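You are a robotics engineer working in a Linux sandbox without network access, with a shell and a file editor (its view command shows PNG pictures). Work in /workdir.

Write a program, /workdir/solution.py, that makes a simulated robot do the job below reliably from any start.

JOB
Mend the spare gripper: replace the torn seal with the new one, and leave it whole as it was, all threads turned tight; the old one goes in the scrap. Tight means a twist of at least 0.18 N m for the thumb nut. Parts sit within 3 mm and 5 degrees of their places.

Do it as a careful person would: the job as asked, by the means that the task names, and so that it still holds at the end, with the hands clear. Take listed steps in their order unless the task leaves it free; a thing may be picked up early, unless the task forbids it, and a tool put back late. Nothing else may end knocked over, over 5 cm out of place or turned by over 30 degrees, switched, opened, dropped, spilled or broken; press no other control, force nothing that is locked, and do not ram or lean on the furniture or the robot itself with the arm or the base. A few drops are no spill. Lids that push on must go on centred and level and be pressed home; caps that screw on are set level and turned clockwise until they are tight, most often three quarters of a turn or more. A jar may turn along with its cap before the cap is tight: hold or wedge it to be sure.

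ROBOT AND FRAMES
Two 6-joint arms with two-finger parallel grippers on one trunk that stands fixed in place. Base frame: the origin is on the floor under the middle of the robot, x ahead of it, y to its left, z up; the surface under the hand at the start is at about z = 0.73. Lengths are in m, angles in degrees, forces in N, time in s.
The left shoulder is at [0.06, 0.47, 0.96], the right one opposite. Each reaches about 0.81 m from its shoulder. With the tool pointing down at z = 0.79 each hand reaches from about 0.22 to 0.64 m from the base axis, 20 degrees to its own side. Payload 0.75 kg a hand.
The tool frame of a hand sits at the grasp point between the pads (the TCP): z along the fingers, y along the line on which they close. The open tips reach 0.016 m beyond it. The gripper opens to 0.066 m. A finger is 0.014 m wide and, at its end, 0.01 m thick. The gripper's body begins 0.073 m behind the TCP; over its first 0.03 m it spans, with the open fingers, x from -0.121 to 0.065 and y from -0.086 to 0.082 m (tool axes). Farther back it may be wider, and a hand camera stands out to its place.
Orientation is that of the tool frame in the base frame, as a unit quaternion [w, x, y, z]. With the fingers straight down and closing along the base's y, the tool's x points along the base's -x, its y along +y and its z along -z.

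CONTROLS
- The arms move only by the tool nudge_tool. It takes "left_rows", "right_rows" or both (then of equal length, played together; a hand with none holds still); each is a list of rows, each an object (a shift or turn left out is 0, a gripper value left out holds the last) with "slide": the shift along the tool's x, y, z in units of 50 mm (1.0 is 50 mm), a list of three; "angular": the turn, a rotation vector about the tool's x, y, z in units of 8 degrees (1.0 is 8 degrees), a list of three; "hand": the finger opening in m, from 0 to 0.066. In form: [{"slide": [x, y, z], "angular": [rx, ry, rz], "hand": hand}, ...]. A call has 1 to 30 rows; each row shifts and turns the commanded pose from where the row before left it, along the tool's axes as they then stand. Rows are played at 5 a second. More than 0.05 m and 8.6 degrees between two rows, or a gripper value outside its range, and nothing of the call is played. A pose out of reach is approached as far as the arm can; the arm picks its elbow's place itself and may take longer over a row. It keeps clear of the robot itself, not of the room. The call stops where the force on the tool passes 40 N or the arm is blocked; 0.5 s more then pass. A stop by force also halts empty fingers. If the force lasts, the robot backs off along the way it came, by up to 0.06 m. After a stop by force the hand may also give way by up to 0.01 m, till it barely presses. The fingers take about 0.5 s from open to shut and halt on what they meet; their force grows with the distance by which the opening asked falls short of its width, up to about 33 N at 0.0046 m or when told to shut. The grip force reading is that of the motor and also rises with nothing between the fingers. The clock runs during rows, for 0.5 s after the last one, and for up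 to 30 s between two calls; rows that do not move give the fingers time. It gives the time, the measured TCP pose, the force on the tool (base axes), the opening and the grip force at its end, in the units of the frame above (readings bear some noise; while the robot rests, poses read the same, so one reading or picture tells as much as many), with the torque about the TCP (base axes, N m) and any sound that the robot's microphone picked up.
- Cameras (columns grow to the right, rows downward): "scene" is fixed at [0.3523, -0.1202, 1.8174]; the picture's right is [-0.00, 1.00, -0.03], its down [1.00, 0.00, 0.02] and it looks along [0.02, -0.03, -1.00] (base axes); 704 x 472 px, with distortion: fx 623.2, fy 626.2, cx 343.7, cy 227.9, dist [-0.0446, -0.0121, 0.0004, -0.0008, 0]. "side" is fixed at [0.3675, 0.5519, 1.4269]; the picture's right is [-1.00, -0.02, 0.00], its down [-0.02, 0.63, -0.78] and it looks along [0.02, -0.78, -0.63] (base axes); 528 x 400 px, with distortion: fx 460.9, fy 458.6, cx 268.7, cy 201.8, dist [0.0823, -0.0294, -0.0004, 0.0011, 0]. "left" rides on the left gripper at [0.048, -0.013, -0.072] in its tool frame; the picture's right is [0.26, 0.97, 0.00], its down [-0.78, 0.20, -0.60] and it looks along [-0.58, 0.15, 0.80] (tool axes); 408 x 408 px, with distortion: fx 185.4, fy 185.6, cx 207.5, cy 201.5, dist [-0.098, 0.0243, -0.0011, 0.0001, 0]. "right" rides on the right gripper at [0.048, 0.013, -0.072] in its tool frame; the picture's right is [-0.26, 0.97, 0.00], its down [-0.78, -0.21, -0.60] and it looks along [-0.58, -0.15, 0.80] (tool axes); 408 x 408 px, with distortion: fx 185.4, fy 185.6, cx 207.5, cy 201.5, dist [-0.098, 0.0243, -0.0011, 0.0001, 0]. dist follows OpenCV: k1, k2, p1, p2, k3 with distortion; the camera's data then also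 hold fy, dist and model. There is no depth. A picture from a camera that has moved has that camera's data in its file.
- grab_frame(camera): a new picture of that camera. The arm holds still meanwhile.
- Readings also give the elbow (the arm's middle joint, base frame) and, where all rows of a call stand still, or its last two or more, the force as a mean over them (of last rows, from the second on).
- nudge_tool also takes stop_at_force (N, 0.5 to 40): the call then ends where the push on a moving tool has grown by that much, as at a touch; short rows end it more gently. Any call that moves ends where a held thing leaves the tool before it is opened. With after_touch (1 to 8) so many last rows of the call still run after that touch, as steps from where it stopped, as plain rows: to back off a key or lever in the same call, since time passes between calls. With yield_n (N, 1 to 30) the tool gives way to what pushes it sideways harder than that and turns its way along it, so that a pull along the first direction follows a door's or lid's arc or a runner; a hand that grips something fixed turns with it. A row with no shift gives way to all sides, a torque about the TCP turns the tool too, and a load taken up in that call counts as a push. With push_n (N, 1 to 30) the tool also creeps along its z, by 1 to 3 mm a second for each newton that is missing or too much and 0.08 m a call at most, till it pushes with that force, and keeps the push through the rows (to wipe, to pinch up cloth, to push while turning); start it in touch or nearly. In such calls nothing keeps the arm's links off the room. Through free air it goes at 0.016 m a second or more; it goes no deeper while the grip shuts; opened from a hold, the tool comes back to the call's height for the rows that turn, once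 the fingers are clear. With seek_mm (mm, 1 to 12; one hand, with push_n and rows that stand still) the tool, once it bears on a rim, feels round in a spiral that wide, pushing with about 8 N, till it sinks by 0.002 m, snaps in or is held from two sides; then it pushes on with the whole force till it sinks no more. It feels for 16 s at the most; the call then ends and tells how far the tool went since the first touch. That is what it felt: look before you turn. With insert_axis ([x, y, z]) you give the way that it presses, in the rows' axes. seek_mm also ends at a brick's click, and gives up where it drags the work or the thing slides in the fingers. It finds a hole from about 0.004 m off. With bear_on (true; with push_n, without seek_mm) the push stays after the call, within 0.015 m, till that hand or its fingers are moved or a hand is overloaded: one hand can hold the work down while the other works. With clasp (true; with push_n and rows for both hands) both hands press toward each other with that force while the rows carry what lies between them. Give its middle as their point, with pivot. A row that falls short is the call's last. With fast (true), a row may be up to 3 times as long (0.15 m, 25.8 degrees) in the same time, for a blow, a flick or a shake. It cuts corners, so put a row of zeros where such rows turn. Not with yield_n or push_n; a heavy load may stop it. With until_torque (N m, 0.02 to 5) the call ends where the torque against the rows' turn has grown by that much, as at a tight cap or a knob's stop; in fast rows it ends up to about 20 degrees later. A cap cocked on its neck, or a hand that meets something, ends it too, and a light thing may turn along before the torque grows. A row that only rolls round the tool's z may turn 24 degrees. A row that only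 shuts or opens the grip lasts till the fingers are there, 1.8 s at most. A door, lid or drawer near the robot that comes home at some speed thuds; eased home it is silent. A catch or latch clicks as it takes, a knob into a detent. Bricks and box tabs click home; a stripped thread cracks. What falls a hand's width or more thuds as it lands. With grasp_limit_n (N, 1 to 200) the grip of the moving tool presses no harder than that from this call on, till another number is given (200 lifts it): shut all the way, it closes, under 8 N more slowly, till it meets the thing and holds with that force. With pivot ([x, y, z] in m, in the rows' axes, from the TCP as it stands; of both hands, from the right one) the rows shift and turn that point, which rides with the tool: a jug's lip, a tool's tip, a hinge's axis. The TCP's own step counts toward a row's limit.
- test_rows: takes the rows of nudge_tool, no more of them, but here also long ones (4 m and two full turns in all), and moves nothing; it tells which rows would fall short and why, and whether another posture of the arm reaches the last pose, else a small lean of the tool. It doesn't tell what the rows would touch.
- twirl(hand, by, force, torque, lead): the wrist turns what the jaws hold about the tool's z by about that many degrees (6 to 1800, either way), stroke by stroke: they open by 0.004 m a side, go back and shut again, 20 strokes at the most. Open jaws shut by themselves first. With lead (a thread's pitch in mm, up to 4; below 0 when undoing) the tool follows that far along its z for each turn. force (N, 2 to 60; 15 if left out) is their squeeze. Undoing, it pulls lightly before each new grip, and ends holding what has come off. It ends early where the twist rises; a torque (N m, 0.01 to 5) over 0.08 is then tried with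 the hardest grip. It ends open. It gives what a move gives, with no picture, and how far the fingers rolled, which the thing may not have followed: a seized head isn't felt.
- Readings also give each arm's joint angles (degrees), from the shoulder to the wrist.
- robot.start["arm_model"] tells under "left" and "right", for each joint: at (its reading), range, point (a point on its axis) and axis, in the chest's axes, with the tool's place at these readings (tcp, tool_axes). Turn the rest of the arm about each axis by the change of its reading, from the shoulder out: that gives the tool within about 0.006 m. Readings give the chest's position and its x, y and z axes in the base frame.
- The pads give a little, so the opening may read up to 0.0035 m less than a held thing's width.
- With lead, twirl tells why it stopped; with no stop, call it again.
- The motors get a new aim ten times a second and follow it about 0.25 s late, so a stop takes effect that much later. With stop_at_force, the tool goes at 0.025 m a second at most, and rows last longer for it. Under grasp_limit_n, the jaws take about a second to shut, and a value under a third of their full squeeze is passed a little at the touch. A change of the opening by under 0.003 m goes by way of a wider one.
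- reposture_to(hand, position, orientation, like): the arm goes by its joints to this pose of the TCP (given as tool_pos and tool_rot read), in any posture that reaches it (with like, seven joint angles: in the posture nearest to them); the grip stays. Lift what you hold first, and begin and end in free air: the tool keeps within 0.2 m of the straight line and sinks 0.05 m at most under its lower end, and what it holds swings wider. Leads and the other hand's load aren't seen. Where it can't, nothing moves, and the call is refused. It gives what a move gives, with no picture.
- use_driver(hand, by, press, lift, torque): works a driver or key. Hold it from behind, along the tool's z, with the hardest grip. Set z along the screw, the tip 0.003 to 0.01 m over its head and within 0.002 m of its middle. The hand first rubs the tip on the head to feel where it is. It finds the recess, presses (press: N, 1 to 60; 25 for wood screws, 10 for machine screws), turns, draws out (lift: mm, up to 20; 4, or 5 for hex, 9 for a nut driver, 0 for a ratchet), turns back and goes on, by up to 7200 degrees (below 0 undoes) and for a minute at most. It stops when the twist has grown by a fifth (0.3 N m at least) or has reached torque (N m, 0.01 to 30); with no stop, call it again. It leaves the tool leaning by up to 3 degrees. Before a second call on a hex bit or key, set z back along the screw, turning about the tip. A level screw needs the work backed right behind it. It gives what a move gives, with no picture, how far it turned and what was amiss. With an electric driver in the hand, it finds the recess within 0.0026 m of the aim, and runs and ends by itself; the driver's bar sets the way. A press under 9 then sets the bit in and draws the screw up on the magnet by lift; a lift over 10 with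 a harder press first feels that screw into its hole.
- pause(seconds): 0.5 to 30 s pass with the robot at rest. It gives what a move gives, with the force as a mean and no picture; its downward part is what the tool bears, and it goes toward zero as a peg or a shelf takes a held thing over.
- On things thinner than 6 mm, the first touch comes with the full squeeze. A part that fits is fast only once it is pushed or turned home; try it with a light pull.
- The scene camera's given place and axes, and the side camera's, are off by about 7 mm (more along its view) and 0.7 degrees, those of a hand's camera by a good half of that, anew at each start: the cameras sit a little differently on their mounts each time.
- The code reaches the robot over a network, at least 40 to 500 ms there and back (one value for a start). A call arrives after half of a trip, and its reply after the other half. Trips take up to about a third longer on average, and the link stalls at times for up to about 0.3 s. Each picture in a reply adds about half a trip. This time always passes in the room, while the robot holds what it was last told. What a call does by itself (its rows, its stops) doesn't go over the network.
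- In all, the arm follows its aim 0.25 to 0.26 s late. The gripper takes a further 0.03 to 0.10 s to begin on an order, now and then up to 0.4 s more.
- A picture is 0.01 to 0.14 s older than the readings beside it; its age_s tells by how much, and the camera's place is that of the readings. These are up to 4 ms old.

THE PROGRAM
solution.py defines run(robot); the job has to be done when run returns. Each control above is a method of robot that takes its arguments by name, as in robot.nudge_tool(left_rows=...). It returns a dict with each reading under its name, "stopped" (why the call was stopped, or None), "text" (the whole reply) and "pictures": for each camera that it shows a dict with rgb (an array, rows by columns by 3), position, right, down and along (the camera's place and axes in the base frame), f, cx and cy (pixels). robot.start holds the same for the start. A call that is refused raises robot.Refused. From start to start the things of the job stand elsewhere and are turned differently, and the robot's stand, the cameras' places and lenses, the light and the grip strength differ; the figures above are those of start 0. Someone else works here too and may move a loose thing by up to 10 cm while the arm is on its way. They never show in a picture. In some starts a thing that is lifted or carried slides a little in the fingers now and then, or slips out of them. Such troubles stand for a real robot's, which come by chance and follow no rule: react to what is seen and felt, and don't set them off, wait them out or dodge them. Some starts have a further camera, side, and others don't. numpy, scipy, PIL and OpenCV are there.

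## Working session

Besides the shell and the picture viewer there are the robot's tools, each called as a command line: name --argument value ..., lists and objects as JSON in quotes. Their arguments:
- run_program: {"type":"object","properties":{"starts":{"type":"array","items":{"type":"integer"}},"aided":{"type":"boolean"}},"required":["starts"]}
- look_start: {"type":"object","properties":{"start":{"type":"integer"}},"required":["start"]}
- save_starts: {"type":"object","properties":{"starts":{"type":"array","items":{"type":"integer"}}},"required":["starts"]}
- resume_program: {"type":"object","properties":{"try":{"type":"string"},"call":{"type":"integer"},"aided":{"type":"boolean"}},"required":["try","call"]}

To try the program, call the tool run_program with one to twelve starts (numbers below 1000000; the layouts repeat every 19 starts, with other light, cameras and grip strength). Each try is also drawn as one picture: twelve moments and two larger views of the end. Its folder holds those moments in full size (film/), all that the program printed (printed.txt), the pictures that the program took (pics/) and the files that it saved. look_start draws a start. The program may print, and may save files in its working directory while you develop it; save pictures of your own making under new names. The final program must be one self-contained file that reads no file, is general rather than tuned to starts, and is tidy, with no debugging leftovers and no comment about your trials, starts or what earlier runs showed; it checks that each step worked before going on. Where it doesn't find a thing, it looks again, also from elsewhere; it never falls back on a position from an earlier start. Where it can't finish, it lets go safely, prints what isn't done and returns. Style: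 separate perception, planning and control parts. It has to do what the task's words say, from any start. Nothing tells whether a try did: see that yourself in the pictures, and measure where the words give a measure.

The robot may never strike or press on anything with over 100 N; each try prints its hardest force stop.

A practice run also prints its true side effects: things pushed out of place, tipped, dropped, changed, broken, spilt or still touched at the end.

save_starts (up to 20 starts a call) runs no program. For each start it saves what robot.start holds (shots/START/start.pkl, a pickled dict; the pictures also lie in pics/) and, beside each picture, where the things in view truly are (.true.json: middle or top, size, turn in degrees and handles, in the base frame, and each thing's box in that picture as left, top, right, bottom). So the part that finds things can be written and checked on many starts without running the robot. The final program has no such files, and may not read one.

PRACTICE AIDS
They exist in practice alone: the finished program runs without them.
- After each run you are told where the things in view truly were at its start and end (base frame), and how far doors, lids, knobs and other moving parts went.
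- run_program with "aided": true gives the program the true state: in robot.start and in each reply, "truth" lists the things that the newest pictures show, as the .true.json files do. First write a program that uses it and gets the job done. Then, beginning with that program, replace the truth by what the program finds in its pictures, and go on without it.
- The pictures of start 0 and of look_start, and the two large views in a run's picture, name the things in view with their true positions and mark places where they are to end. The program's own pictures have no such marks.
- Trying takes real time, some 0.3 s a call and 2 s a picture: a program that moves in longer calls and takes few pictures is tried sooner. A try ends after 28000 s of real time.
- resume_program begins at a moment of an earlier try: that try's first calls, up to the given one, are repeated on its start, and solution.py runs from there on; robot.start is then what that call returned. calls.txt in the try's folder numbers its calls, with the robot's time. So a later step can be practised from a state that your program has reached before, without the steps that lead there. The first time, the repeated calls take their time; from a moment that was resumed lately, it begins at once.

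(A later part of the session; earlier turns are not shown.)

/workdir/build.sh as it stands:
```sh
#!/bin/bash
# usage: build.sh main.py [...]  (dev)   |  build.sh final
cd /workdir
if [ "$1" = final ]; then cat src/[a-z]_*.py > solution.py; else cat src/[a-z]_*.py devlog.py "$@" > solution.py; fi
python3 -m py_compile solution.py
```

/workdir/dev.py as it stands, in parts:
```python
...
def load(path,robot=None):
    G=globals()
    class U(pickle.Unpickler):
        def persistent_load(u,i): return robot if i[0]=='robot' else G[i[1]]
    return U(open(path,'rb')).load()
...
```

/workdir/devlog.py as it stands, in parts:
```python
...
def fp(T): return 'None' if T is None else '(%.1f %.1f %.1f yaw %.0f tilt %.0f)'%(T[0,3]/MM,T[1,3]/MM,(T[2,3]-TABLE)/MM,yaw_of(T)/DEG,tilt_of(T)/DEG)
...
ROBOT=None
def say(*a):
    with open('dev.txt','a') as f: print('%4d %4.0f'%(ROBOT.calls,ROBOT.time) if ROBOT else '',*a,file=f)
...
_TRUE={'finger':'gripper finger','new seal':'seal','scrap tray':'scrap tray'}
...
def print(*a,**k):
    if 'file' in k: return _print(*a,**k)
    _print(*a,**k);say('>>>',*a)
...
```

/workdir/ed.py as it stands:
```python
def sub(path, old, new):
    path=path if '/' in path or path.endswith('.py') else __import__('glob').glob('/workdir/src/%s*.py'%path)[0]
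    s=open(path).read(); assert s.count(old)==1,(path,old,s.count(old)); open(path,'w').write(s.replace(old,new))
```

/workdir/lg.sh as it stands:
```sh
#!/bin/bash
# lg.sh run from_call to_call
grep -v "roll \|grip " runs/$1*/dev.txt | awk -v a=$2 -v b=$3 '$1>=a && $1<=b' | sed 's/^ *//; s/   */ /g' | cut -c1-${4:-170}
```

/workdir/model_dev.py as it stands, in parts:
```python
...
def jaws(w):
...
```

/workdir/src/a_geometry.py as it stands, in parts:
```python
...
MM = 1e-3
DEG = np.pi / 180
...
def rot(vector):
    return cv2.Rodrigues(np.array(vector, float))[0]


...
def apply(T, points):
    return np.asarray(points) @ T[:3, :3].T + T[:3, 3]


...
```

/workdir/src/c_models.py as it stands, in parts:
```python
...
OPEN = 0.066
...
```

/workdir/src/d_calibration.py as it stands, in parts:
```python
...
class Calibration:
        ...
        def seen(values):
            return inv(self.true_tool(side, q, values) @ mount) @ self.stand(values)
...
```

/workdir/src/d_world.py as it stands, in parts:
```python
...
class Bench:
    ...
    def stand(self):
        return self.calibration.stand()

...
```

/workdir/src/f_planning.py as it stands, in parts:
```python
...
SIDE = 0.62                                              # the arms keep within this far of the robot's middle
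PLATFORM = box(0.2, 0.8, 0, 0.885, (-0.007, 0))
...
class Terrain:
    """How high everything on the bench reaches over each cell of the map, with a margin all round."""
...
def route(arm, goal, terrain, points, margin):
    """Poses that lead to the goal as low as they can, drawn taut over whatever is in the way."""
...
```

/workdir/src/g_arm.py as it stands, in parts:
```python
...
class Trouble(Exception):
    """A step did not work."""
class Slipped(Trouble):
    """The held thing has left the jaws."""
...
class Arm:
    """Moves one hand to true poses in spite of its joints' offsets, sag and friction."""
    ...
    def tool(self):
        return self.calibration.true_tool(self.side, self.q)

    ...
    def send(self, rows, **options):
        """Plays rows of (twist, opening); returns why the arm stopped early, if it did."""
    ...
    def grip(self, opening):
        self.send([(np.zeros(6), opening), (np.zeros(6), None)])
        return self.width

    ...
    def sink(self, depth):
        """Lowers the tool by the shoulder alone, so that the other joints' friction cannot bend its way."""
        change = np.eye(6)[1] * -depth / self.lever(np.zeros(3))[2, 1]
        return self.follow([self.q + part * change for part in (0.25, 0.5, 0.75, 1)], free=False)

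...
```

```bash
cd /workdir && grep -n ">>>\| ! " runs/024_start24/dev.txt | head -20; ./lg.sh 024_start12 190 225 200
```

```text
21:  23   84   ! None pop
32:  35  111   ! None pop
62:  83  229   ! stopped in row 21 (right hand): the held thing left the tool; the commanded pose is now the measured one thud, thud, thud
63:  83  229 >>> trying again: the thumb nut slipped out of the jaws
113: 120  376 >>> trying again: the thumb nut cannot be found
163: 155  528 >>> trying again: the thumb nut cannot be found
213: 190  676 >>> trying again: the thumb nut cannot be found
263: 225  825 >>> trying again: the thumb nut cannot be found
313: 260  976 >>> trying again: the thumb nut cannot be found
363: 295 1124 >>> trying again: the thumb nut cannot be found
413: 330 1274 >>> trying again: the thumb nut cannot be found
463: 365 1423 >>> trying again: the thumb nut cannot be found
513: 400 1574 >>> trying again: the thumb nut cannot be found
563: 435 1724 >>> trying again: the thumb nut cannot be found
613: 470 1872 >>> trying again: the thumb nut cannot be found
614: 470 1872 >>> stopped: the thumb nut could not be brought to the table
616: 471 1882 >>> not done: thumb nut to the table
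617: 471 1882 >>> not done: thumb nut to the table
618: 471 1882 >>> not done: cover plate to the table
619: 471 1882 >>> not done: torn seal to the tray
190 527 hold p26 True m0.86/n301 [-0.1 -0.3 0.7 | 0.0 -0.3 -0.3] true-bel [3.65 1.23 0.34] tilt 1
190 527 stand p26 right False innov [0.0 0.0 0.0 | 0.0 0.0 0.0] 0.0s
192 531 settle True 1 miss [-0.6 -0.2 0.8 | -0.4 0.2 -0.1]
193 533 sink 8.3 tool (359.0 -128.0 163.9 yaw -90 lean 11) part (358.7 -132.2 146.2 yaw -0 tilt 1) F [-0.8 -2.2 -2.7] w 53.0
194 539 stir 2.8 tool (359.3 -127.6 159.8 yaw -90 lean 11) part (359.0 -131.8 142.1 yaw -0 tilt 1) F [ 2.3 3.4 -0.8] w 53.0
195 540 settle True 1 miss [-0.3 -0.4 -0.6 | -0.2 -0.1 -0.2]
196 543 sink 6.8 tool (359.8 -128.6 158.7 yaw -90 lean 10) part (359.7 -132.8 141.0 yaw -0 tilt 1) F [3.4 3.6 1.4] w 53.0
197 548 stir 3.9 tool (359.8 -129.0 153.7 yaw -90 lean 10) part (359.6 -133.2 136.0 yaw -0 tilt 0) F [ 2.4 2. -2.2] w 53.0
198 551 let go (359.9 -132.5 112.1 yaw -0 tilt 0) F [-1. -1. 6.3]
201 556 stand p27 right True m0.83/n423 innov [0.9 0.3 0.4 | 0.1 0.3 0.1] 0.2s
201 556 locate p27 new seal (359.6 -131.7 111.8 yaw -0 tilt 0) m0.90/n307 [-0.2 -0.2 0.5 | 0.0 0.0 -0.1] true-bel [3.42 1.71 0.15] tilt 0
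201 556 CHECKPOINT 07
201 556 BRING cover plate seat
201 556 plan right final cost 0.10 from (308.7 -307.6 -0.6 yaw -30 tilt 0) tool (308.7 -307.6 15.9 yaw -120 lean 0) to (359.8 -131.5 121.4 yaw -0 tilt 0) tool (359.8 -131.5 137.9 yaw -90 lean 0) 0.0s
202 560 went right (307.0 -308.6 53.8 yaw -120 lean 0) miss [-1.71 -0.95 -0.61] F [-1.3 -1.3 -2. ]
203 560 locate p28 cover plate (308.1 -307.7 0.9 yaw -30 tilt 0) m0.98/n327 [-0.5 -0.4 0.7 | 0.0 0.0 0.0] true-bel [ 4.92 2.75 -1.41] tilt 0
207 570 ! stopped in row 12 (right hand): the force on the tool passed its limit at 51 N (the readings are from after the stop); the commanded pose is now the measured one None
207 570 >>> trying again: the right hand met something on its way
209 576 went right (305.8 -313.5 36.7 yaw -122 lean 1) miss [-4.22 -3.48 6.26] F [ 0.5 -1.1 -1.2]
211 581 let go (311.0 -309.4 1.7 yaw -31 tilt 1) F [-7.5 -4.3 21.3]
214 585 locate p29 cover plate (302.8 -320.4 0.8 yaw -31 tilt 0) m0.97/n340 [-1.3 -13.7 -0.7 | -0.9 -0.3 -0.1] true-bel [ 5.17 2.43 -1.33] tilt 0
214 585 plan right final cost 0.11 from (302.8 -320.4 -0.6 yaw -31 tilt 0) tool (302.8 -320.4 15.9 yaw -121 lean 0) to (359.8 -131.5 121.4 yaw -0 tilt 0) tool (359.8 -131.5 137.9 yaw -90 lean 0) 0.0s
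215 588 went right (302.6 -320.8 54.0 yaw -121 lean 0) miss [-0.2 -0.41 -0.38] F [ 0.3 0.7 -0.4]
216 588 locate p30 cover plate (302.9 -320.6 0.9 yaw -31 tilt 0) m0.98/n329 [0.1 -0.1 0.0 | 0.0 0.0 -0.0] true-bel [ 5.1 2.55 -1.37] tilt 0
218 592 settle True 1 miss [0.7 -0.1 -0.7 | 0.4 -0.3 -0.5]
221 600 ! stopped in row 14 (right hand): the held thing left the tool; the commanded pose is now the measured one None
221 600 >>> trying again: the cover plate slipped out of the jaws
224 609 went right (323.7 -257.8 205.9 yaw -0 lean 1) miss [-0.02 -1.08 6.53] F [ 0. -0.6 -2.6]
225 609 search p31 cover plate (False,) (308.1 -296.9 -0.9 yaw -29 tilt 0) m0.99/n340 m0.99/n340 m0.44/n340 true-bel [3.93 0.92 0.44] tilt 0 2.1s
225 609 plan right final cost 0.14 from (308.1 -296.9 -0.6 yaw -29 tilt 0) tool (308.1 -296.9 15.9 yaw -119 lean 0) to (359.8 -131.5 121.4 yaw -0 tilt 0) tool (359.8 -131.5 137.9 yaw -90 lean 0) 0.0s
```

```bash
cd /workdir && cat t13.py
```

```text
import pickle,glob,os,numpy as np
class U(pickle.Unpickler):
    def persistent_load(u,i): return type('X',(),{})
    def find_class(u,m,n):
        try: return super().find_class(m,n)
        except Exception: return type(n,(),{})
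for d in sorted(glob.glob('runs/*')):
    if not os.path.exists(d+'/log.pkl'): continue
    try: log=U(open(d+'/log.pkl','rb')).load()
    except Exception as e: print(d,'?',e);continue
    out=[];tot=0;n=0
    for side in('right','left'):
        t0=None
        for name,kw,r in [e for e in log if len(e)==3 and isinstance(e[2],dict)]:
            if side+'_gripper_width' not in r or name=='start': continue
            w=r[side+'_gripper_width'];f=r[side+'_finger_force'];p=np.array(r[side+'_tool_pos'])
            hold=f>15 and w>.006
            if hold and t0 is None: t0=r['time'];p0=p;w0=w;lift=None;tl=t0
            if t0 is not None:
                if lift is None and np.linalg.norm(p-p0)>.012: lift=tl
                if 'left the tool' in (r.get('stopped') or '') or (w<.006 and lift):
                    out.append('LOST w%.0f after %.1fs (prev call %.1f) moved %s'%(w0*1e3,r['time']-(lift or tl),tl-(lift or tl),np.round((p-p0)*1e3)));hold=False
                if not hold:
                    if lift: tot+=r['time']-lift;n+=1
                    t0=None
                tl=r['time']
    if n: print(d,n,'carries %.0fs'%tot,*out)
```

```bash
cd /workdir && python3 t13.py 2>&1 | tail -40; ./lg.sh 024_start24 70 90 200; python3 - <<'E'
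import pickle,numpy as np
class U(pickle.Unpickler):
    def persistent_load(u,i): return type('X',(),{})
    def find_class(u,m,n):
        try: return super().find_class(m,n)
        except Exception: return type(n,(),{})
log=U(open('runs/024_start12/log.pkl','rb')).load()
calls=[e for e in log if e[0] in('nudge_tool','grab_frame')]
for i in range(203,212):
    n,kw,r=calls[i-1]
    if n=='nudge_tool':
        print(i,len(kw['right_rows']),r['right_tool_pos'],r['right_wrist_force'],r['right_gripper_width'],r['stopped'])
        if i==207:
            for row in kw['right_rows']: print('   ',np.round(np.array(row['slide'])*50,1),np.round(np.array(row['angular'])*8,1))
            print(r['text'])
E
```

```text
runs/014_start7 ? Ran out of input
runs/016_start7 15 carries 152s
runs/017_start7 6 carries 63s
runs/019_start7 8 carries 126s
runs/021_start0 10 carries 146s
runs/021_start10 12 carries 197s
runs/021_start12 9 carries 129s LOST w25 after 9.3s (prev call 6.8) moved [ -91.   58. -119.]
runs/021_start8 15 carries 223s LOST w24 after 3.8s (prev call 0.9) moved [  0. -10.  36.]
runs/022_start0 14 carries 214s
runs/022_start1 14 carries 217s LOST w25 after 7.4s (prev call 0.0) moved [  94. -153.  -54.]
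runs/022_start11 12 carries 221s
runs/022_start13 13 carries 188s
runs/022_start14 12 carries 232s
runs/022_start17 17 carries 305s
runs/022_start2 12 carries 204s
runs/022_start3 12 carries 224s
runs/022_start4 13 carries 283s
runs/022_start5 14 carries 308s
runs/022_start6 13 carries 186s
runs/022_start9 7 carries 90s
runs/023_start10 13 carries 190s LOST w24 after 2.1s (prev call 0.0) moved [-20.  -2.  -3.]
runs/023_start12 6 carries 72s
runs/023_start15 13 carries 213s
runs/023_start16 13 carries 898s
runs/023_start18 13 carries 205s
runs/023_start21 12 carries 186s
runs/023_start23 13 carries 216s
runs/023_start32 13 carries 221s
runs/023_start36 14 carries 240s
runs/023_start7 13 carries 218s
runs/023_start8 13 carries 210s
runs/023_start9 12 carries 195s
runs/024_start10 12 carries 254s
runs/024_start12 16 carries 258s LOST w55 after 2.5s (prev call 0.0) moved [-2. -8. 46.] LOST w55 after 3.5s (prev call 0.0) moved [ 20.  64. 173.]
runs/024_start13 15 carries 218s LOST w53 after 3.4s (prev call 0.0) moved [ 11. -91.  60.] LOST w53 after 3.0s (prev call 0.0) moved [-100.  -52.   52.]
runs/024_start16 13 carries 290s
runs/024_start19 13 carries 251s
runs/024_start24 3 carries 29s LOST w25 after 4.9s (prev call 0.0) moved [-48. -58.  18.]
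runs/024_start26 13 carries 221s
runs/024_start37 13 carries 211s
77 211 settle True 1 miss [-0.1 -0.1 0.1 | -0.3 0.8 0.2]
81 222 sink -8.0 tool (412.3 -60.7 157.3 yaw -159 lean 0) part F [ 1.3 1.5 -1.3] w 24.7
83 229 ! stopped in row 21 (right hand): the held thing left the tool; the commanded pose is now the measured one thud, thud, thud
83 229 >>> trying again: the thumb nut slipped out of the jaws
86 237 went right (366.6 -115.7 203.3 yaw 1 lean 1) miss [2.38 4.99 6.38] F [ 1.8 1.6 -0.1]
87 237 search p13 thumb nut (False,) None m1.00/n8 m1.00/n8 m0.53/n15 1.6s
87 237 search p13 thumb nut (True,) None m0.84/n19 m0.39/n64 m1.00/n8 2.6s
88 246 went right (365.4 -122.2 196.2 yaw 90 lean 0) miss [ 1.13 -1.54 -0.71] F [ 1.1 1.7 -0.3]
89 246 search p14 thumb nut (False,) None m0.86/n44 m0.41/n64 m0.80/n12 2.0s
89 246 search p14 thumb nut (True,) None m0.86/n44 m0.61/n64 m1.00/n30 3.4s
204 8 [0.3135, -0.3062, 0.7619] [0.3, 1.1, -0.8] 0.0641 None
205 7 [0.3121, -0.3069, 0.7464] [-0.7, -0.7, 0.3] 0.0641 None
206 2 [0.3123, -0.3068, 0.7465] [0.4, 0.5, 0.1] 0.0553 None
207 19 [0.3435, -0.2511, 0.9096] [4.3, 3.0, -2.0] 0.0553 stopped in row 12 (right hand): the force on the tool passed its limit at 51 N (the readings are from after the stop); the commanded pose is now the measured one
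    [ 1.1  1.1 -6.7] [-0.3  0.5  0.1]
    [-0.8 -0.4 -5.3] [ 0.1 -0.1 -0. ]
    [  7.1   0.6 -17.3] [-0.2  0.5 -0.6]
    [  5.2  -1.1 -23.5] [ 0.1  0.  -0.7]
    [  6.8  -1.9 -31.4] [ 0.1  0.  -1.1]
    [  6.7  -1.8 -31.4] [ 0.1  0.  -1.1]
    [  9.9  -2.6 -27.5] [ 0.1  0.  -1.7]
    [ 13.3  -3.1 -18.5] [ 0.1  0.  -2.3]
    [16.2 -3.6 -1.7] [ 0.6 -1.  -2.8]
    [20.3 -2.4 -2.7] [ 0.   0.  -3.3]
    [23.3 -1.4 -1.6] [ 0.   0.1 -3.8]
    [26.2 -0.  -0.3] [ 0.   0.1 -4.2]
    [26.1  1.9 -0.3] [ 0.   0.1 -4.2]
    [17.1  2.1  0.1] [ 0.   0.  -2.8]
    [8.4 1.5 0. ] [ 0.   0.  -1.4]
    [0. 0. 0.] [ 0. -0.  0.]
    [0. 0. 0.] [ 0. -0.  0.]
    [0. 0. 0.] [ 0. -0.  0.]
    [-1.5  0.8 -3.9] [-0.5  0.3  0.3]
time: 570.0
left_tool_pos: [0.2994, 0.3557, 1.0487]
left_tool_rot: [0.001, -0.007, 1.0, 0.006]
left_wrist_force: [0.0, 0.5, 0.3]
left_moment: [-0.05, -0.02, -0.04]
left_gripper_width: 0.064
left_finger_force: 0.1
left_joint angles: [26.0, -17.5, 0.0, 110.4, -0.6, 87.3, 26.8]
left_elbow: [0.032, 0.4844, 1.2654]
right_tool_pos: [0.3435, -0.2511, 0.9096]
right_tool_rot: [0.018, 0.816, 0.577, -0.029]
right_wrist_force: [4.3, 3.0, -2.0]
right_moment: [-0.11, 0.04, 0.03]
right_gripper_width: 0.0553
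right_finger_force: 32.6
right_joint angles: [38.7, 8.7, 0.0, 108.9, -2.0, 65.9, 149.0]
right_elbow: [0.1394, -0.4077, 1.2468]
right joints allow a turn about the tool's z of: [20.0, -320.0]
chest position: [0.0002, 0.0001, 0.9601]
chest axes: [[1.0, 0.0001, -0.0002], [-0.0001, 1.0, -0.0001], [0.0002, 0.0001, 1.0]]
stops so far: 1, the hardest at 51 N
stopped in row 12 (right hand): the force on the tool passed its limit at 51 N (the readings are from after the stop); the commanded pose is now the measured one
208 1 [0.3371, -0.2574, 0.9117] [2.9, 2.7, -4.6] 0.0557 None
209 18 [0.3096, -0.3122, 0.7655] [0.5, -1.1, -1.2] 0.0557 None
210 9 [0.3139, -0.309, 0.7477] [-2.8, -2.0, 2.7] 0.0557 None
211 7 [0.3147, -0.3085, 0.7473] [-7.5, -4.3, 21.3] 0.0557 None
```

```bash
cd /workdir && grep -v "roll " runs/024_start26/dev.txt | awk '$1>=276 && $1<=290' | cut -c1-200; cat > calls.py <<'E'
import pickle,numpy as np,sys,glob
class U(pickle.Unpickler):
    def persistent_load(u,i): return type('X',(),{})
    def find_class(u,m,n):
        try: return super().find_class(m,n)
        except Exception: return type(n,(),{})
def calls(run):
    log=U(open(glob.glob('runs/%s*/log.pkl'%run)[0],'rb')).load()
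    return [e for e in log if e[0] in('nudge_tool','grab_frame','pause')]
if __name__=='__main__':
    cs=calls(sys.argv[1]);off=int(sys.argv[4]) if len(sys.argv)>4 else 0
    for i in range(int(sys.argv[2]),int(sys.argv[3])+1):
        n,kw,r=cs[i-1-off]
        if n=='nudge_tool':
            s='right' if 'right_rows' in kw else 'left'
            print(i,s,len(kw[s+'_rows']),r[s+'_tool_pos'],r[s+'_wrist_force'],r[s+'_moment'],r[s+'_gripper_width'],r[s+'_finger_force'],(r['stopped'] or '')[:90])
        else: print(i,n)
E
python3 calls.py 024_start26 278 286; python3 calls.py 023_start10 281 289
```

```text
 278  709   stand p33 right True m0.71/n585 innov [-0.4 -0.7 -0.3 | -0.3 0.0 0.2] 0.2s
 278  709 CHECKPOINT 09
 278  709 BRING thumb nut seat
 278  709  plan right final cost 0.09 from (330.2 -439.8 -2.6 yaw 0 tilt 0) tool (330.2 -439.8 13.9 yaw 150 lean 0) to (356.6 -195.5 134.6 yaw -90 tilt 0) tool (356.6 -195.5 151.1 yaw -180 lean 0) 0.2
 279  714   went right (336.5 -440.1 59.0 yaw 151 lean 0) miss [ 6.31 -0.24 -0.39] F [ 0.6 -0.4 -0.4]
 280  714   locate p34 thumb nut (329.6 -439.0 -2.6 yaw 0 tilt 0) m0.84/n44 [-0.6 0.9 0.0 | 0.0 0.0 -0.0] true-bel [8.4  1.97 2.57] tilt 0
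 283  720   ! stopped in row 1 (right hand): the force on the tool passed its limit at 40 N (the readings are from after the stop); the commanded pose is now the measured one None
 283  720   grip 0.0 tool (329.5 -438.8 14.6 yaw 150 lean 0) part  F [-0.3  0.2  0.9] w 27.2
 284  725   went right (360.4 -197.8 182.7 yaw -180 lean 1) miss [ 3.96 -2.33  3.54] F [-2.  -1.3 -1.1]
 285  725   hold p35 False m0.05/n44 m0.05/n44 [0.0 0.0 0.0 | 0.0 0.0 0.0] true-bel [  3.27 130.82 -34.48] tilt 0
 285  725 >>> trying again: the thumb nut has shifted in the jaws
 287  731   went right (567.9 -379.5 27.8 yaw 150 lean 0) miss [-1.96  0.44 -0.89] F [-4.  -1.1 -0.2]
 289  735   let go (568.1 -380.4 -4.2 yaw -120 tilt 0) F [ 0.3 -1.3  2.2]
 290  736   grip 34.5 tool (568.6 -380.3 13.0 yaw 150 lean 0) part  F [ 0.4 -0.2  0.8] w 34.5
278 grab_frame
279 right 21 [0.346, -0.4382, 0.7913] [0.6, -0.4, -0.4] [0.05, -0.01, -0.01] 0.0443 0.0 
280 grab_frame
281 right 8 [0.3385, -0.4364, 0.7704] [1.2, 0.1, -1.5] [0.01, 0.05, 0.0] 0.0443 0.0 
282 right 8 [0.3395, -0.4393, 0.7466] [-0.3, 0.5, 1.2] [0.06, -0.03, 0.06] 0.0445 0.1 
283 right 2 [0.3394, -0.4389, 0.7467] [-0.3, 0.2, 0.9] [-0.03, -0.01, 0.03] 0.0272 0.2 stopped in row 1 (right hand): the force on the tool passed its limit at 40 N (the reading
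284 right 19 [0.3645, -0.1895, 0.9162] [-2.0, -1.3, -1.1] [0.09, -0.09, -0.02] 0.0272 0.1 
285 grab_frame
286 right 1 [0.3646, -0.1893, 0.9164] [-1.7, -2.1, -0.6] [0.09, -0.09, 0.01] 0.0272 0.0 
281 grab_frame
282 right 8 [0.3454, -0.4804, 0.7695] [0.9, -0.4, -1.2] [-0.01, 0.11, -0.05] 0.044 0.0 
283 right 8 [0.3449, -0.4801, 0.7455] [-3.2, 0.4, 5.1] [0.18, -0.09, 0.06] 0.0441 0.1 
284 right 4 [0.3457, -0.4804, 0.7457] [-3.0, 0.1, 0.9] [-0.05, -0.13, 0.05] 0.0437 0.0 
285 right 4 [0.346, -0.4805, 0.7454] [-2.3, 0.2, 4.6] [0.15, -0.11, 0.07] 0.0437 0.1 
286 right 2 [0.346, -0.4794, 0.7457] [0.6, 0.9, 0.1] [-0.02, 0.01, 0.05] 0.0397 0.3 stopped in row 1 (right hand): the force on the tool passed its limit at 40 N (the reading
287 right 3 [0.3464, -0.4798, 0.7459] [2.0, -1.0, -2.7] [0.04, 0.14, -0.04] 0.0497 0.0 
288 right 10 [0.3479, -0.4804, 0.7902] [-2.8, 0.4, -0.7] [-0.02, -0.15, -0.01] 0.0497 0.1 
289 right 11 [0.3466, -0.4812, 0.7932] [0.2, -0.6, -0.8] [-0.05, 0.14, 0.03] 0.0447 0.0 
```

```bash
cd /workdir && cat src/c_models.py | sed -n 1,171p
```

```text
# ----------------------------------------------------------------------------
# Perception: what the things look like
# ----------------------------------------------------------------------------
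# Every thing has its frame in the middle of its underside, with its length along y.

BODY_TOP, SEAL_THICK, PLATE_THICK = 112 * MM, 10 * MM, 9 * MM
PLATE_TOP = BODY_TOP + SEAL_THICK + PLATE_THICK
BODY_UNDER = 52.7 * MM
STUD_Y, STUD_RADIUS, STUD_TOP = 63 * MM, 2.9 * MM, 142.5 * MM
POST_Y, POST_HALF, POST_TOP = 24 * MM, 5.9 * MM, 148.8 * MM
NUT_RADIUS, NUT_HIGH, NUT_NECK, NUT_COLLAR, NUT_TRAVEL = 12.15 * MM, 16 * MM, 7 * MM, 4 * MM, 6.2 * MM
NUT_THREAD = 6.2 * 2 * np.pi
FINGER_SOCKET, FINGER_HIGH = 26.2 * MM, 78.5 * MM
BLOCK_HIGH, TRAY_FLOOR = 14 * MM, 3.5 * MM
TABLE = 0.73
TIP_REACH = 16 * MM
OPEN = 0.066


def mm(*values):
    return np.array(values, float) * MM


def jaws_shape(width):
    """The robot's own fingers in the tool's frame, with the edges that the hand's camera sees."""
    shape = Shape()
    for side in (1, -1):
        def at(x, y, z):
            return mm(x, side * y, z) + (0, side * width / 2, 0)
        near, far, inner, back = at(8.6, 0, 15.6), at(-1.7, 0, 15.6), at(-23.1, 5.75, -45), at(14.3, 14.6, -15)
        facing = (0.5, 0, -1)
        shape.line(near, far, facing, facing, outward=(0, -side, 0), look=DARK, pitch=1 * MM)
        shape.line(far, inner, facing, facing, outward=(0, -side, 0), look=DARK, pitch=1.5 * MM)
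        shape.line(near, back, facing, facing, outward=(1, 0, 0), look=DARK, pitch=1.5 * MM)
        shape.solid([near, far, inner, at(-28, 7, -60), at(18, 24, -33), at(20, 7, -60), at(22, 36, -50),
                     at(-20, 36, -50), at(22, 30, -68), at(-28, 30, -68)])
    return shape.done()


def finger_shape():
    shape = Shape()
    shape.block(mm(-12.9, -12), mm(12.9, 12), 0, FINGER_SOCKET)
    shape.block(mm(-10, -12.2), mm(10, 7.8), FINGER_SOCKET, FINGER_HIGH, top=(mm(-10, -12.2), mm(10, -4.2)), edges="ts")
    shape.block(mm(-8.6, -14.9), mm(8.6, -12.2), 50.2 * MM, 78.1 * MM, look=RED, only="outline", pitch=1.5 * MM)
    return shape.done()


def nut_shape():
    shape = Shape()
    for height, up in ((NUT_HIGH, 1), (NUT_COLLAR, -1)):
        shape.circle((0, 0, height), NUT_RADIUS, up, look=YELLOW, only="outline")
    for height, up in ((NUT_HIGH, 1), (0, -1)):
        shape.circle((0, 0, height), 3.1 * MM, up, hole=True, look=NAVY, count=12)
    shape.circle((0, 0, 0), NUT_NECK, -1, count=20)
    shape.cylinder((0, 0), NUT_RADIUS, NUT_COLLAR, NUT_HIGH)
    shape.cylinder((0, 0), NUT_NECK, 0, NUT_COLLAR)
    return shape.done()


def slab_shape(half, thick, look, hole_look):
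    """A cover plate or a seal, with two slots and two holes."""
    shape = Shape()
    if look == ANY:
        shape.block(-half, half, 0, thick, edges="t")
    else:
        shape.block(-half, half, 0, thick, look=look, only="outline")
    for end in (1, -1):
        shape.opening((0, end * 26.95 * MM, thick), 7.7 * MM, 17.1 * MM, look=hole_look, pitch=1.5 * MM)
        shape.circle((0, end * STUD_Y, thick), 4.1 * MM, 1, hole=True, look=hole_look, count=20)
    return shape.done()


def stand_shape():
    """The foot and the body of the spare gripper."""
    shape = Shape()
    shape.block(mm(-50.5, -70.5), mm(50.5, 70.5), 0, 5.4 * MM, edges="tb", look=NAVY, only="outline")
    shape.block(mm(-23.5, -74.6), mm(23.5, 74.6), BODY_UNDER, BODY_TOP - 2 * MM, only="outline")
    for end in (1, -1):
        post = np.array([0, end * POST_Y])
        shape.block(post - POST_HALF, post + POST_HALF, BODY_TOP, POST_TOP, edges="t", pitch=1.5 * MM)
        shape.circle((0, end * STUD_Y, STUD_TOP - 1.3 * MM), STUD_RADIUS, 1, only="outline", count=12)
        shape.cylinder((0, end * STUD_Y), STUD_RADIUS, BODY_TOP, STUD_TOP - 1.3 * MM)
        shape.solid(box(12 * MM, 11 * MM, 0, 5 * MM, (0, end * 82 * MM)))
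    shape.cylinder((0, 0), 31 * MM, 5 * MM, 22 * MM)
    shape.cylinder((0, 0), 24 * MM, 22 * MM, 53 * MM)
    return shape.done()


def tray_shape():
    shape = Shape()
    shape.block(mm(-60, -105), mm(60, 105), 0, 30 * MM, edges="tb", look=RED, only="outline", pitch=4 * MM)
    return shape.done()


def box(half_x, half_y, z0, z1, centre=(0, 0)):
    return np.array([[centre[0] + i * half_x, centre[1] + j * half_y, z] for i in (-1, 1) for j in (-1, 1)
                     for z in (z0, z1)])


def lattice(xs, ys, zs):
    return np.stack(np.meshgrid(xs, ys, zs, indexing="ij"), -1).reshape(-1, 3)


def is_blue(lab):
    return lab[..., 2] < -26


def is_olive(lab):
    return (lab[..., 2] > 11) & (lab[..., 1] < 0)


def is_brass(lab):
    """Brass, also where a highlight bleaches it."""
    return ((lab[..., 2] > 15) & (np.abs(lab[..., 1] - 4) < 14)) | ((lab[..., 0] > 92) & (lab[..., 2] > 3))


def is_red(lab):
    return lab[..., 1] > 22


def is_pale(lab):
    return (np.hypot(lab[..., 1], lab[..., 2]) < 15) & (lab[..., 0] > 22)


def is_pale_or_red(lab):
    return is_pale(lab) | (lab[..., 1] > 10)


class Kind:
    """A sort of thing: its shape, its colour at some points, its symmetry and the ways in which it can lie."""

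    def __init__(self, shape, colour, skin, symmetry, falls=(), leans=(), body=None):
        self.shape, self.colour, self.skin, self.symmetry = shape, colour, skin, symmetry
        self.body = body or shape.corners
        self.hull = np.concatenate(self.body)
        self.middle = (self.hull.min(0) + self.hull.max(0)) / 2
        self.radius = np.linalg.norm((self.hull - self.middle)[:, :2], axis=1).max()
        self.slab = self.radius > 0.05
        self.alike = [turn(z=2 * np.pi * k / symmetry) for k in range(symmetry)]
        self.rests = [self.resting(angles) for angles in [(0, 0), *falls]]
        self.leans = [self.resting(angles) for angles in leans]

    def resting(self, angles):
        """The pose that is turned so about x and y, has its middle over the origin and touches the ground."""
        T = turn(*np.array(angles) * DEG)
        return shift(*-apply(T, self.middle)[:2], -apply(T, self.hull)[:, 2].min()) @ T

    def turned(self, rest):
        """The rest at each turn about the upright that looks different, in steps fine enough for a sweep."""
        period = 2 * np.pi / (self.symmetry if abs(rest[2, 2]) > 0.999 else 1)
        stride = min(15 * DEG, 9 * MM / np.linalg.norm(apply(rest, self.hull)[:, :2], axis=1).max())
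        return [turn(z=yaw) @ rest for yaw in np.arange(-period / 2, period / 2, stride)]


SLAB_LEANS = [(14, 0), (28, 0), (45, 0), (62, 0), (0, 25), (0, 50), (0, 75), (12, 25), (12, -25)]
SLAB_SKIN = lattice(mm(-18, 18), mm(-66, -44, -22, 0, 22, 44, 66), [PLATE_THICK])
PLATE = Kind(slab_shape(mm(27.8, 77.7), PLATE_THICK, ANY, DARK), is_pale, SLAB_SKIN, 2, leans=SLAB_LEANS)
NEW_SEAL = Kind(slab_shape(mm(27, 77), SEAL_THICK, BLUE, YELLOW), is_blue, SLAB_SKIN, 2, leans=SLAB_LEANS)
TORN_SEAL = Kind(slab_shape(mm(27, 77), SEAL_THICK, YELLOW, ANY), is_olive, SLAB_SKIN, 2, leans=SLAB_LEANS)
NUT = Kind(nut_shape(), is_brass, lattice(mm(-6, 6), mm(-6, 6), mm(7, 13)), 24, falls=[(90, 0), (180, 0)],
           leans=[(155, 0), (25, 0)])
FINGER = Kind(finger_shape(), is_pale_or_red, lattice(mm(-7, 7), mm(0), mm(8, 20, 36)), 1,
              falls=[(0, 90), (0, -90), (87, 0), (-90, 0)], leans=[(-107, 0)])
TRAY = Kind(tray_shape(), is_red, lattice(mm(-50, -25, 0, 25, 50), mm(*range(-90, 91, 30)), [TRAY_FLOOR]), 2,
            body=[box(1.5 * MM, 105 * MM, 0, 30 * MM, mm(x, 0)) for x in (-58.5, 58.5)] +
                 [box(60 * MM, 1.5 * MM, 0, 30 * MM, mm(0, y)) for y in (-103.5, 103.5)])
TRAY_BOTTOM = box(60 * MM, 105 * MM, 0, TRAY_FLOOR)
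BLOCK = [box(17 * MM, 60 * MM, 0, BLOCK_HIGH)]
STAND = stand_shape()
```

```bash
cd /workdir && cat > e8.py <<'E'
from ed import sub
sub('g_arm','''class Slipped(Trouble):
    """The held thing has left the jaws."""
''','''class Slipped(Trouble):
    """The held thing has left the jaws."""


class Missing(Exception):
    """A thing is nowhere to be seen."""
''')
sub('g_arm','''    def grip(self, opening):
        self.send([(np.zeros(6), opening), (np.zeros(6), None)])
        return self.width
''','''    def grip(self, opening):
        """Sets the jaws, a little higher up if their tips catch on what is under them; returns how wide they stand."""
        for _ in range(3):
            if not self.send([(np.zeros(6), opening), (np.zeros(6), None)]):
                return self.width
            self.sink(-1.5 * MM)
        raise Trouble(f"the {self.side} jaws are blocked")
''')
sub('f_planning','DOWN, -side * lean, 9.5 * MM, 7 * MM, 24.5 * MM','DOWN, -side * lean, 8 * MM, 5.5 * MM, 24.5 * MM')
sub('h_skills','''        rise, *way = route(arm, goal, Terrain(self.bench), points, self.headroom)
''','''        rise, *way = route(arm, goal, Terrain(self.bench), points, self.headroom + (SAG if arm.held else 0))
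''')
sub('h_skills','''PRESS = 3 * MM   ''','''SAG = 9 * MM                                             # how far a held thing may slide or droop on its way
PRESS = 3 * MM   ''')
sub('h_skills','''        centre = thing.last_seen
        ring = [centre + 0.11 * rot((0, 0, angle))[:, 0] for angle in np.array([180, 60, -60, 120, -120, 0]) * DEG]
        looks = [(centre, 0.2, 0, 0.12), (centre, 0.2, 90, 0.15), (centre, 0.2, -90, 0.15),
                 *((target, 0.2, 0, 0.15) for target in ring), *((2 * target - centre, 0.28, 0, 0.2) for target in ring)]
        for target, height, yaw, radius in looks:
''','''        for target, height, yaw, radius in search_pattern(thing.last_seen):
''')
sub('h_skills','''        raise Trouble(f"the {thing.name} cannot be found")''','''        raise Missing(f"the {thing.name} cannot be found")''')
sub('f_planning','''def home_of(arm):''','''def search_pattern(centre):
    """Looks that cover ever wider rings round a point, as (target, height, yaw, radius)."""
    def ring(radius, angles):
        return [centre + radius * rot((0, 0, angle * DEG))[:, 0] for angle in angles]

    angles = np.array([180, 60, -60, 120, -120, 0])
    return [(centre, 0.2, 0, 0.12), (centre, 0.2, 90, 0.15), (centre, 0.2, -90, 0.15),
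            *((target, 0.2, 0, 0.15) for target in ring(0.11, angles)),
            *((target, 0.28, 0, 0.2) for target in ring(0.22, angles)),
            *((target, 0.15, angle / 2, 0.15) for target, angle in zip(ring(0.08, angles - 30), angles - 30)),
            *((target, 0.24, 45, 0.2) for target in ring(0.33, range(0, 360, 40)))]


def home_of(arm):''')
sub('z_job','''            raise Trouble("the spare gripper cannot be found")''','''            raise Missing("the spare gripper cannot be found")''')
sub('z_job','''    except (Trouble, robot.Refused) as error:
        trouble = error
        print("stopped:", error)''','''    except (Trouble, Missing, robot.Refused) as error:
        trouble = error
        print("stopped:", error)''')
E
python3 e8.py && cat > x_monkey.py <<'E'

import random as _random
RATE={'thumb nut':.022,'finger':.012,'cover plate':.006,'new seal':.006,'torn seal':.006}
_send=Arm.send
_rng=_random.Random()
def _send_drop(s,rows,**o):
    if s.held and len(rows)>3 and DROPS[0]<5:
        low=apply(s.tool@s.held.T,s.held.thing.kind.hull)[:,2].min()
        for k in range(1,len(rows)-2):
            if _rng.random()<RATE[s.held.thing.name]:
                held,s.held=s.held,None;DROPS[0]+=1
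                before=s.tool
                _send(s,[*rows[:k],(rows[k][0],min(OPEN,s.width+.008)),*rows[k+1:k+2]])
                at=s.tool@held.T;v=np.linalg.norm(rows[k][0][:3])/.2;vv=s.tool[:3,:3]@rows[k][0][:3]/.2
                _send(s,[(np.zeros(6),None)]*4)
                _send(s,[(np.zeros(6),0.0),(np.zeros(6),None)])
                s.held=held
                if s.width>.006:
                    say('  !! MONKEY kept hold',held.thing.name);return _send(s,rows[k+2:],**o)
                ROBOT.grab_frame(camera='scene')
                name=_TRUE.get(held.thing.name,held.thing.name)
                say('  !! MONKEY dropped',held.thing.name,'at',fp(at),'v',vv,'now',[(np.round(np.array(t['centre'])*1e3-(0,0,730)).tolist(),t.get('tilt')) for t in ROBOT.truth if t['name']==name and 'centre' in t])
                raise Slipped(f"the {held.thing.name} slipped out of the jaws")
    return _send(s,rows,**o)
DROPS=[0]
Arm.send=_send_drop
E
./build.sh x_monkey.py && grep -n "tiles_round" src/*.py | head
```

```text
src/d_zeyes.py:59:def tiles_round(centre, radius, level, half=40 * MM):
src/d_zeyes.py:117:            tiles = tiles_round(self.bench.stand[:2, 3], 0.08, TABLE)
src/d_zeyes.py:120:            tiles, yaws = tiles_round(view.camera[:2, 3], 0.36, TABLE), np.arange(-90, 90, 6) * DEG
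src/d_zeyes.py:204:        tiles = tiles_round(centre, radius, bench.level + (7 * MM if kind is NEW_SEAL else 0))
```

```bash
cd /workdir && python3 - <<'E'
from ed import sub
sub('f_planning','''        return [centre + radius * rot((0, 0, angle * DEG))[:, 0] for angle in angles]
''','''        targets = [centre + radius * rot((0, 0, angle * DEG))[:, 0] for angle in angles]
        return np.maximum(targets, (PLATFORM[:, 0].max() + 0.03, -SIDE, 0))
''')
E
./build.sh x_monkey.py
```

```text
(no output)
```

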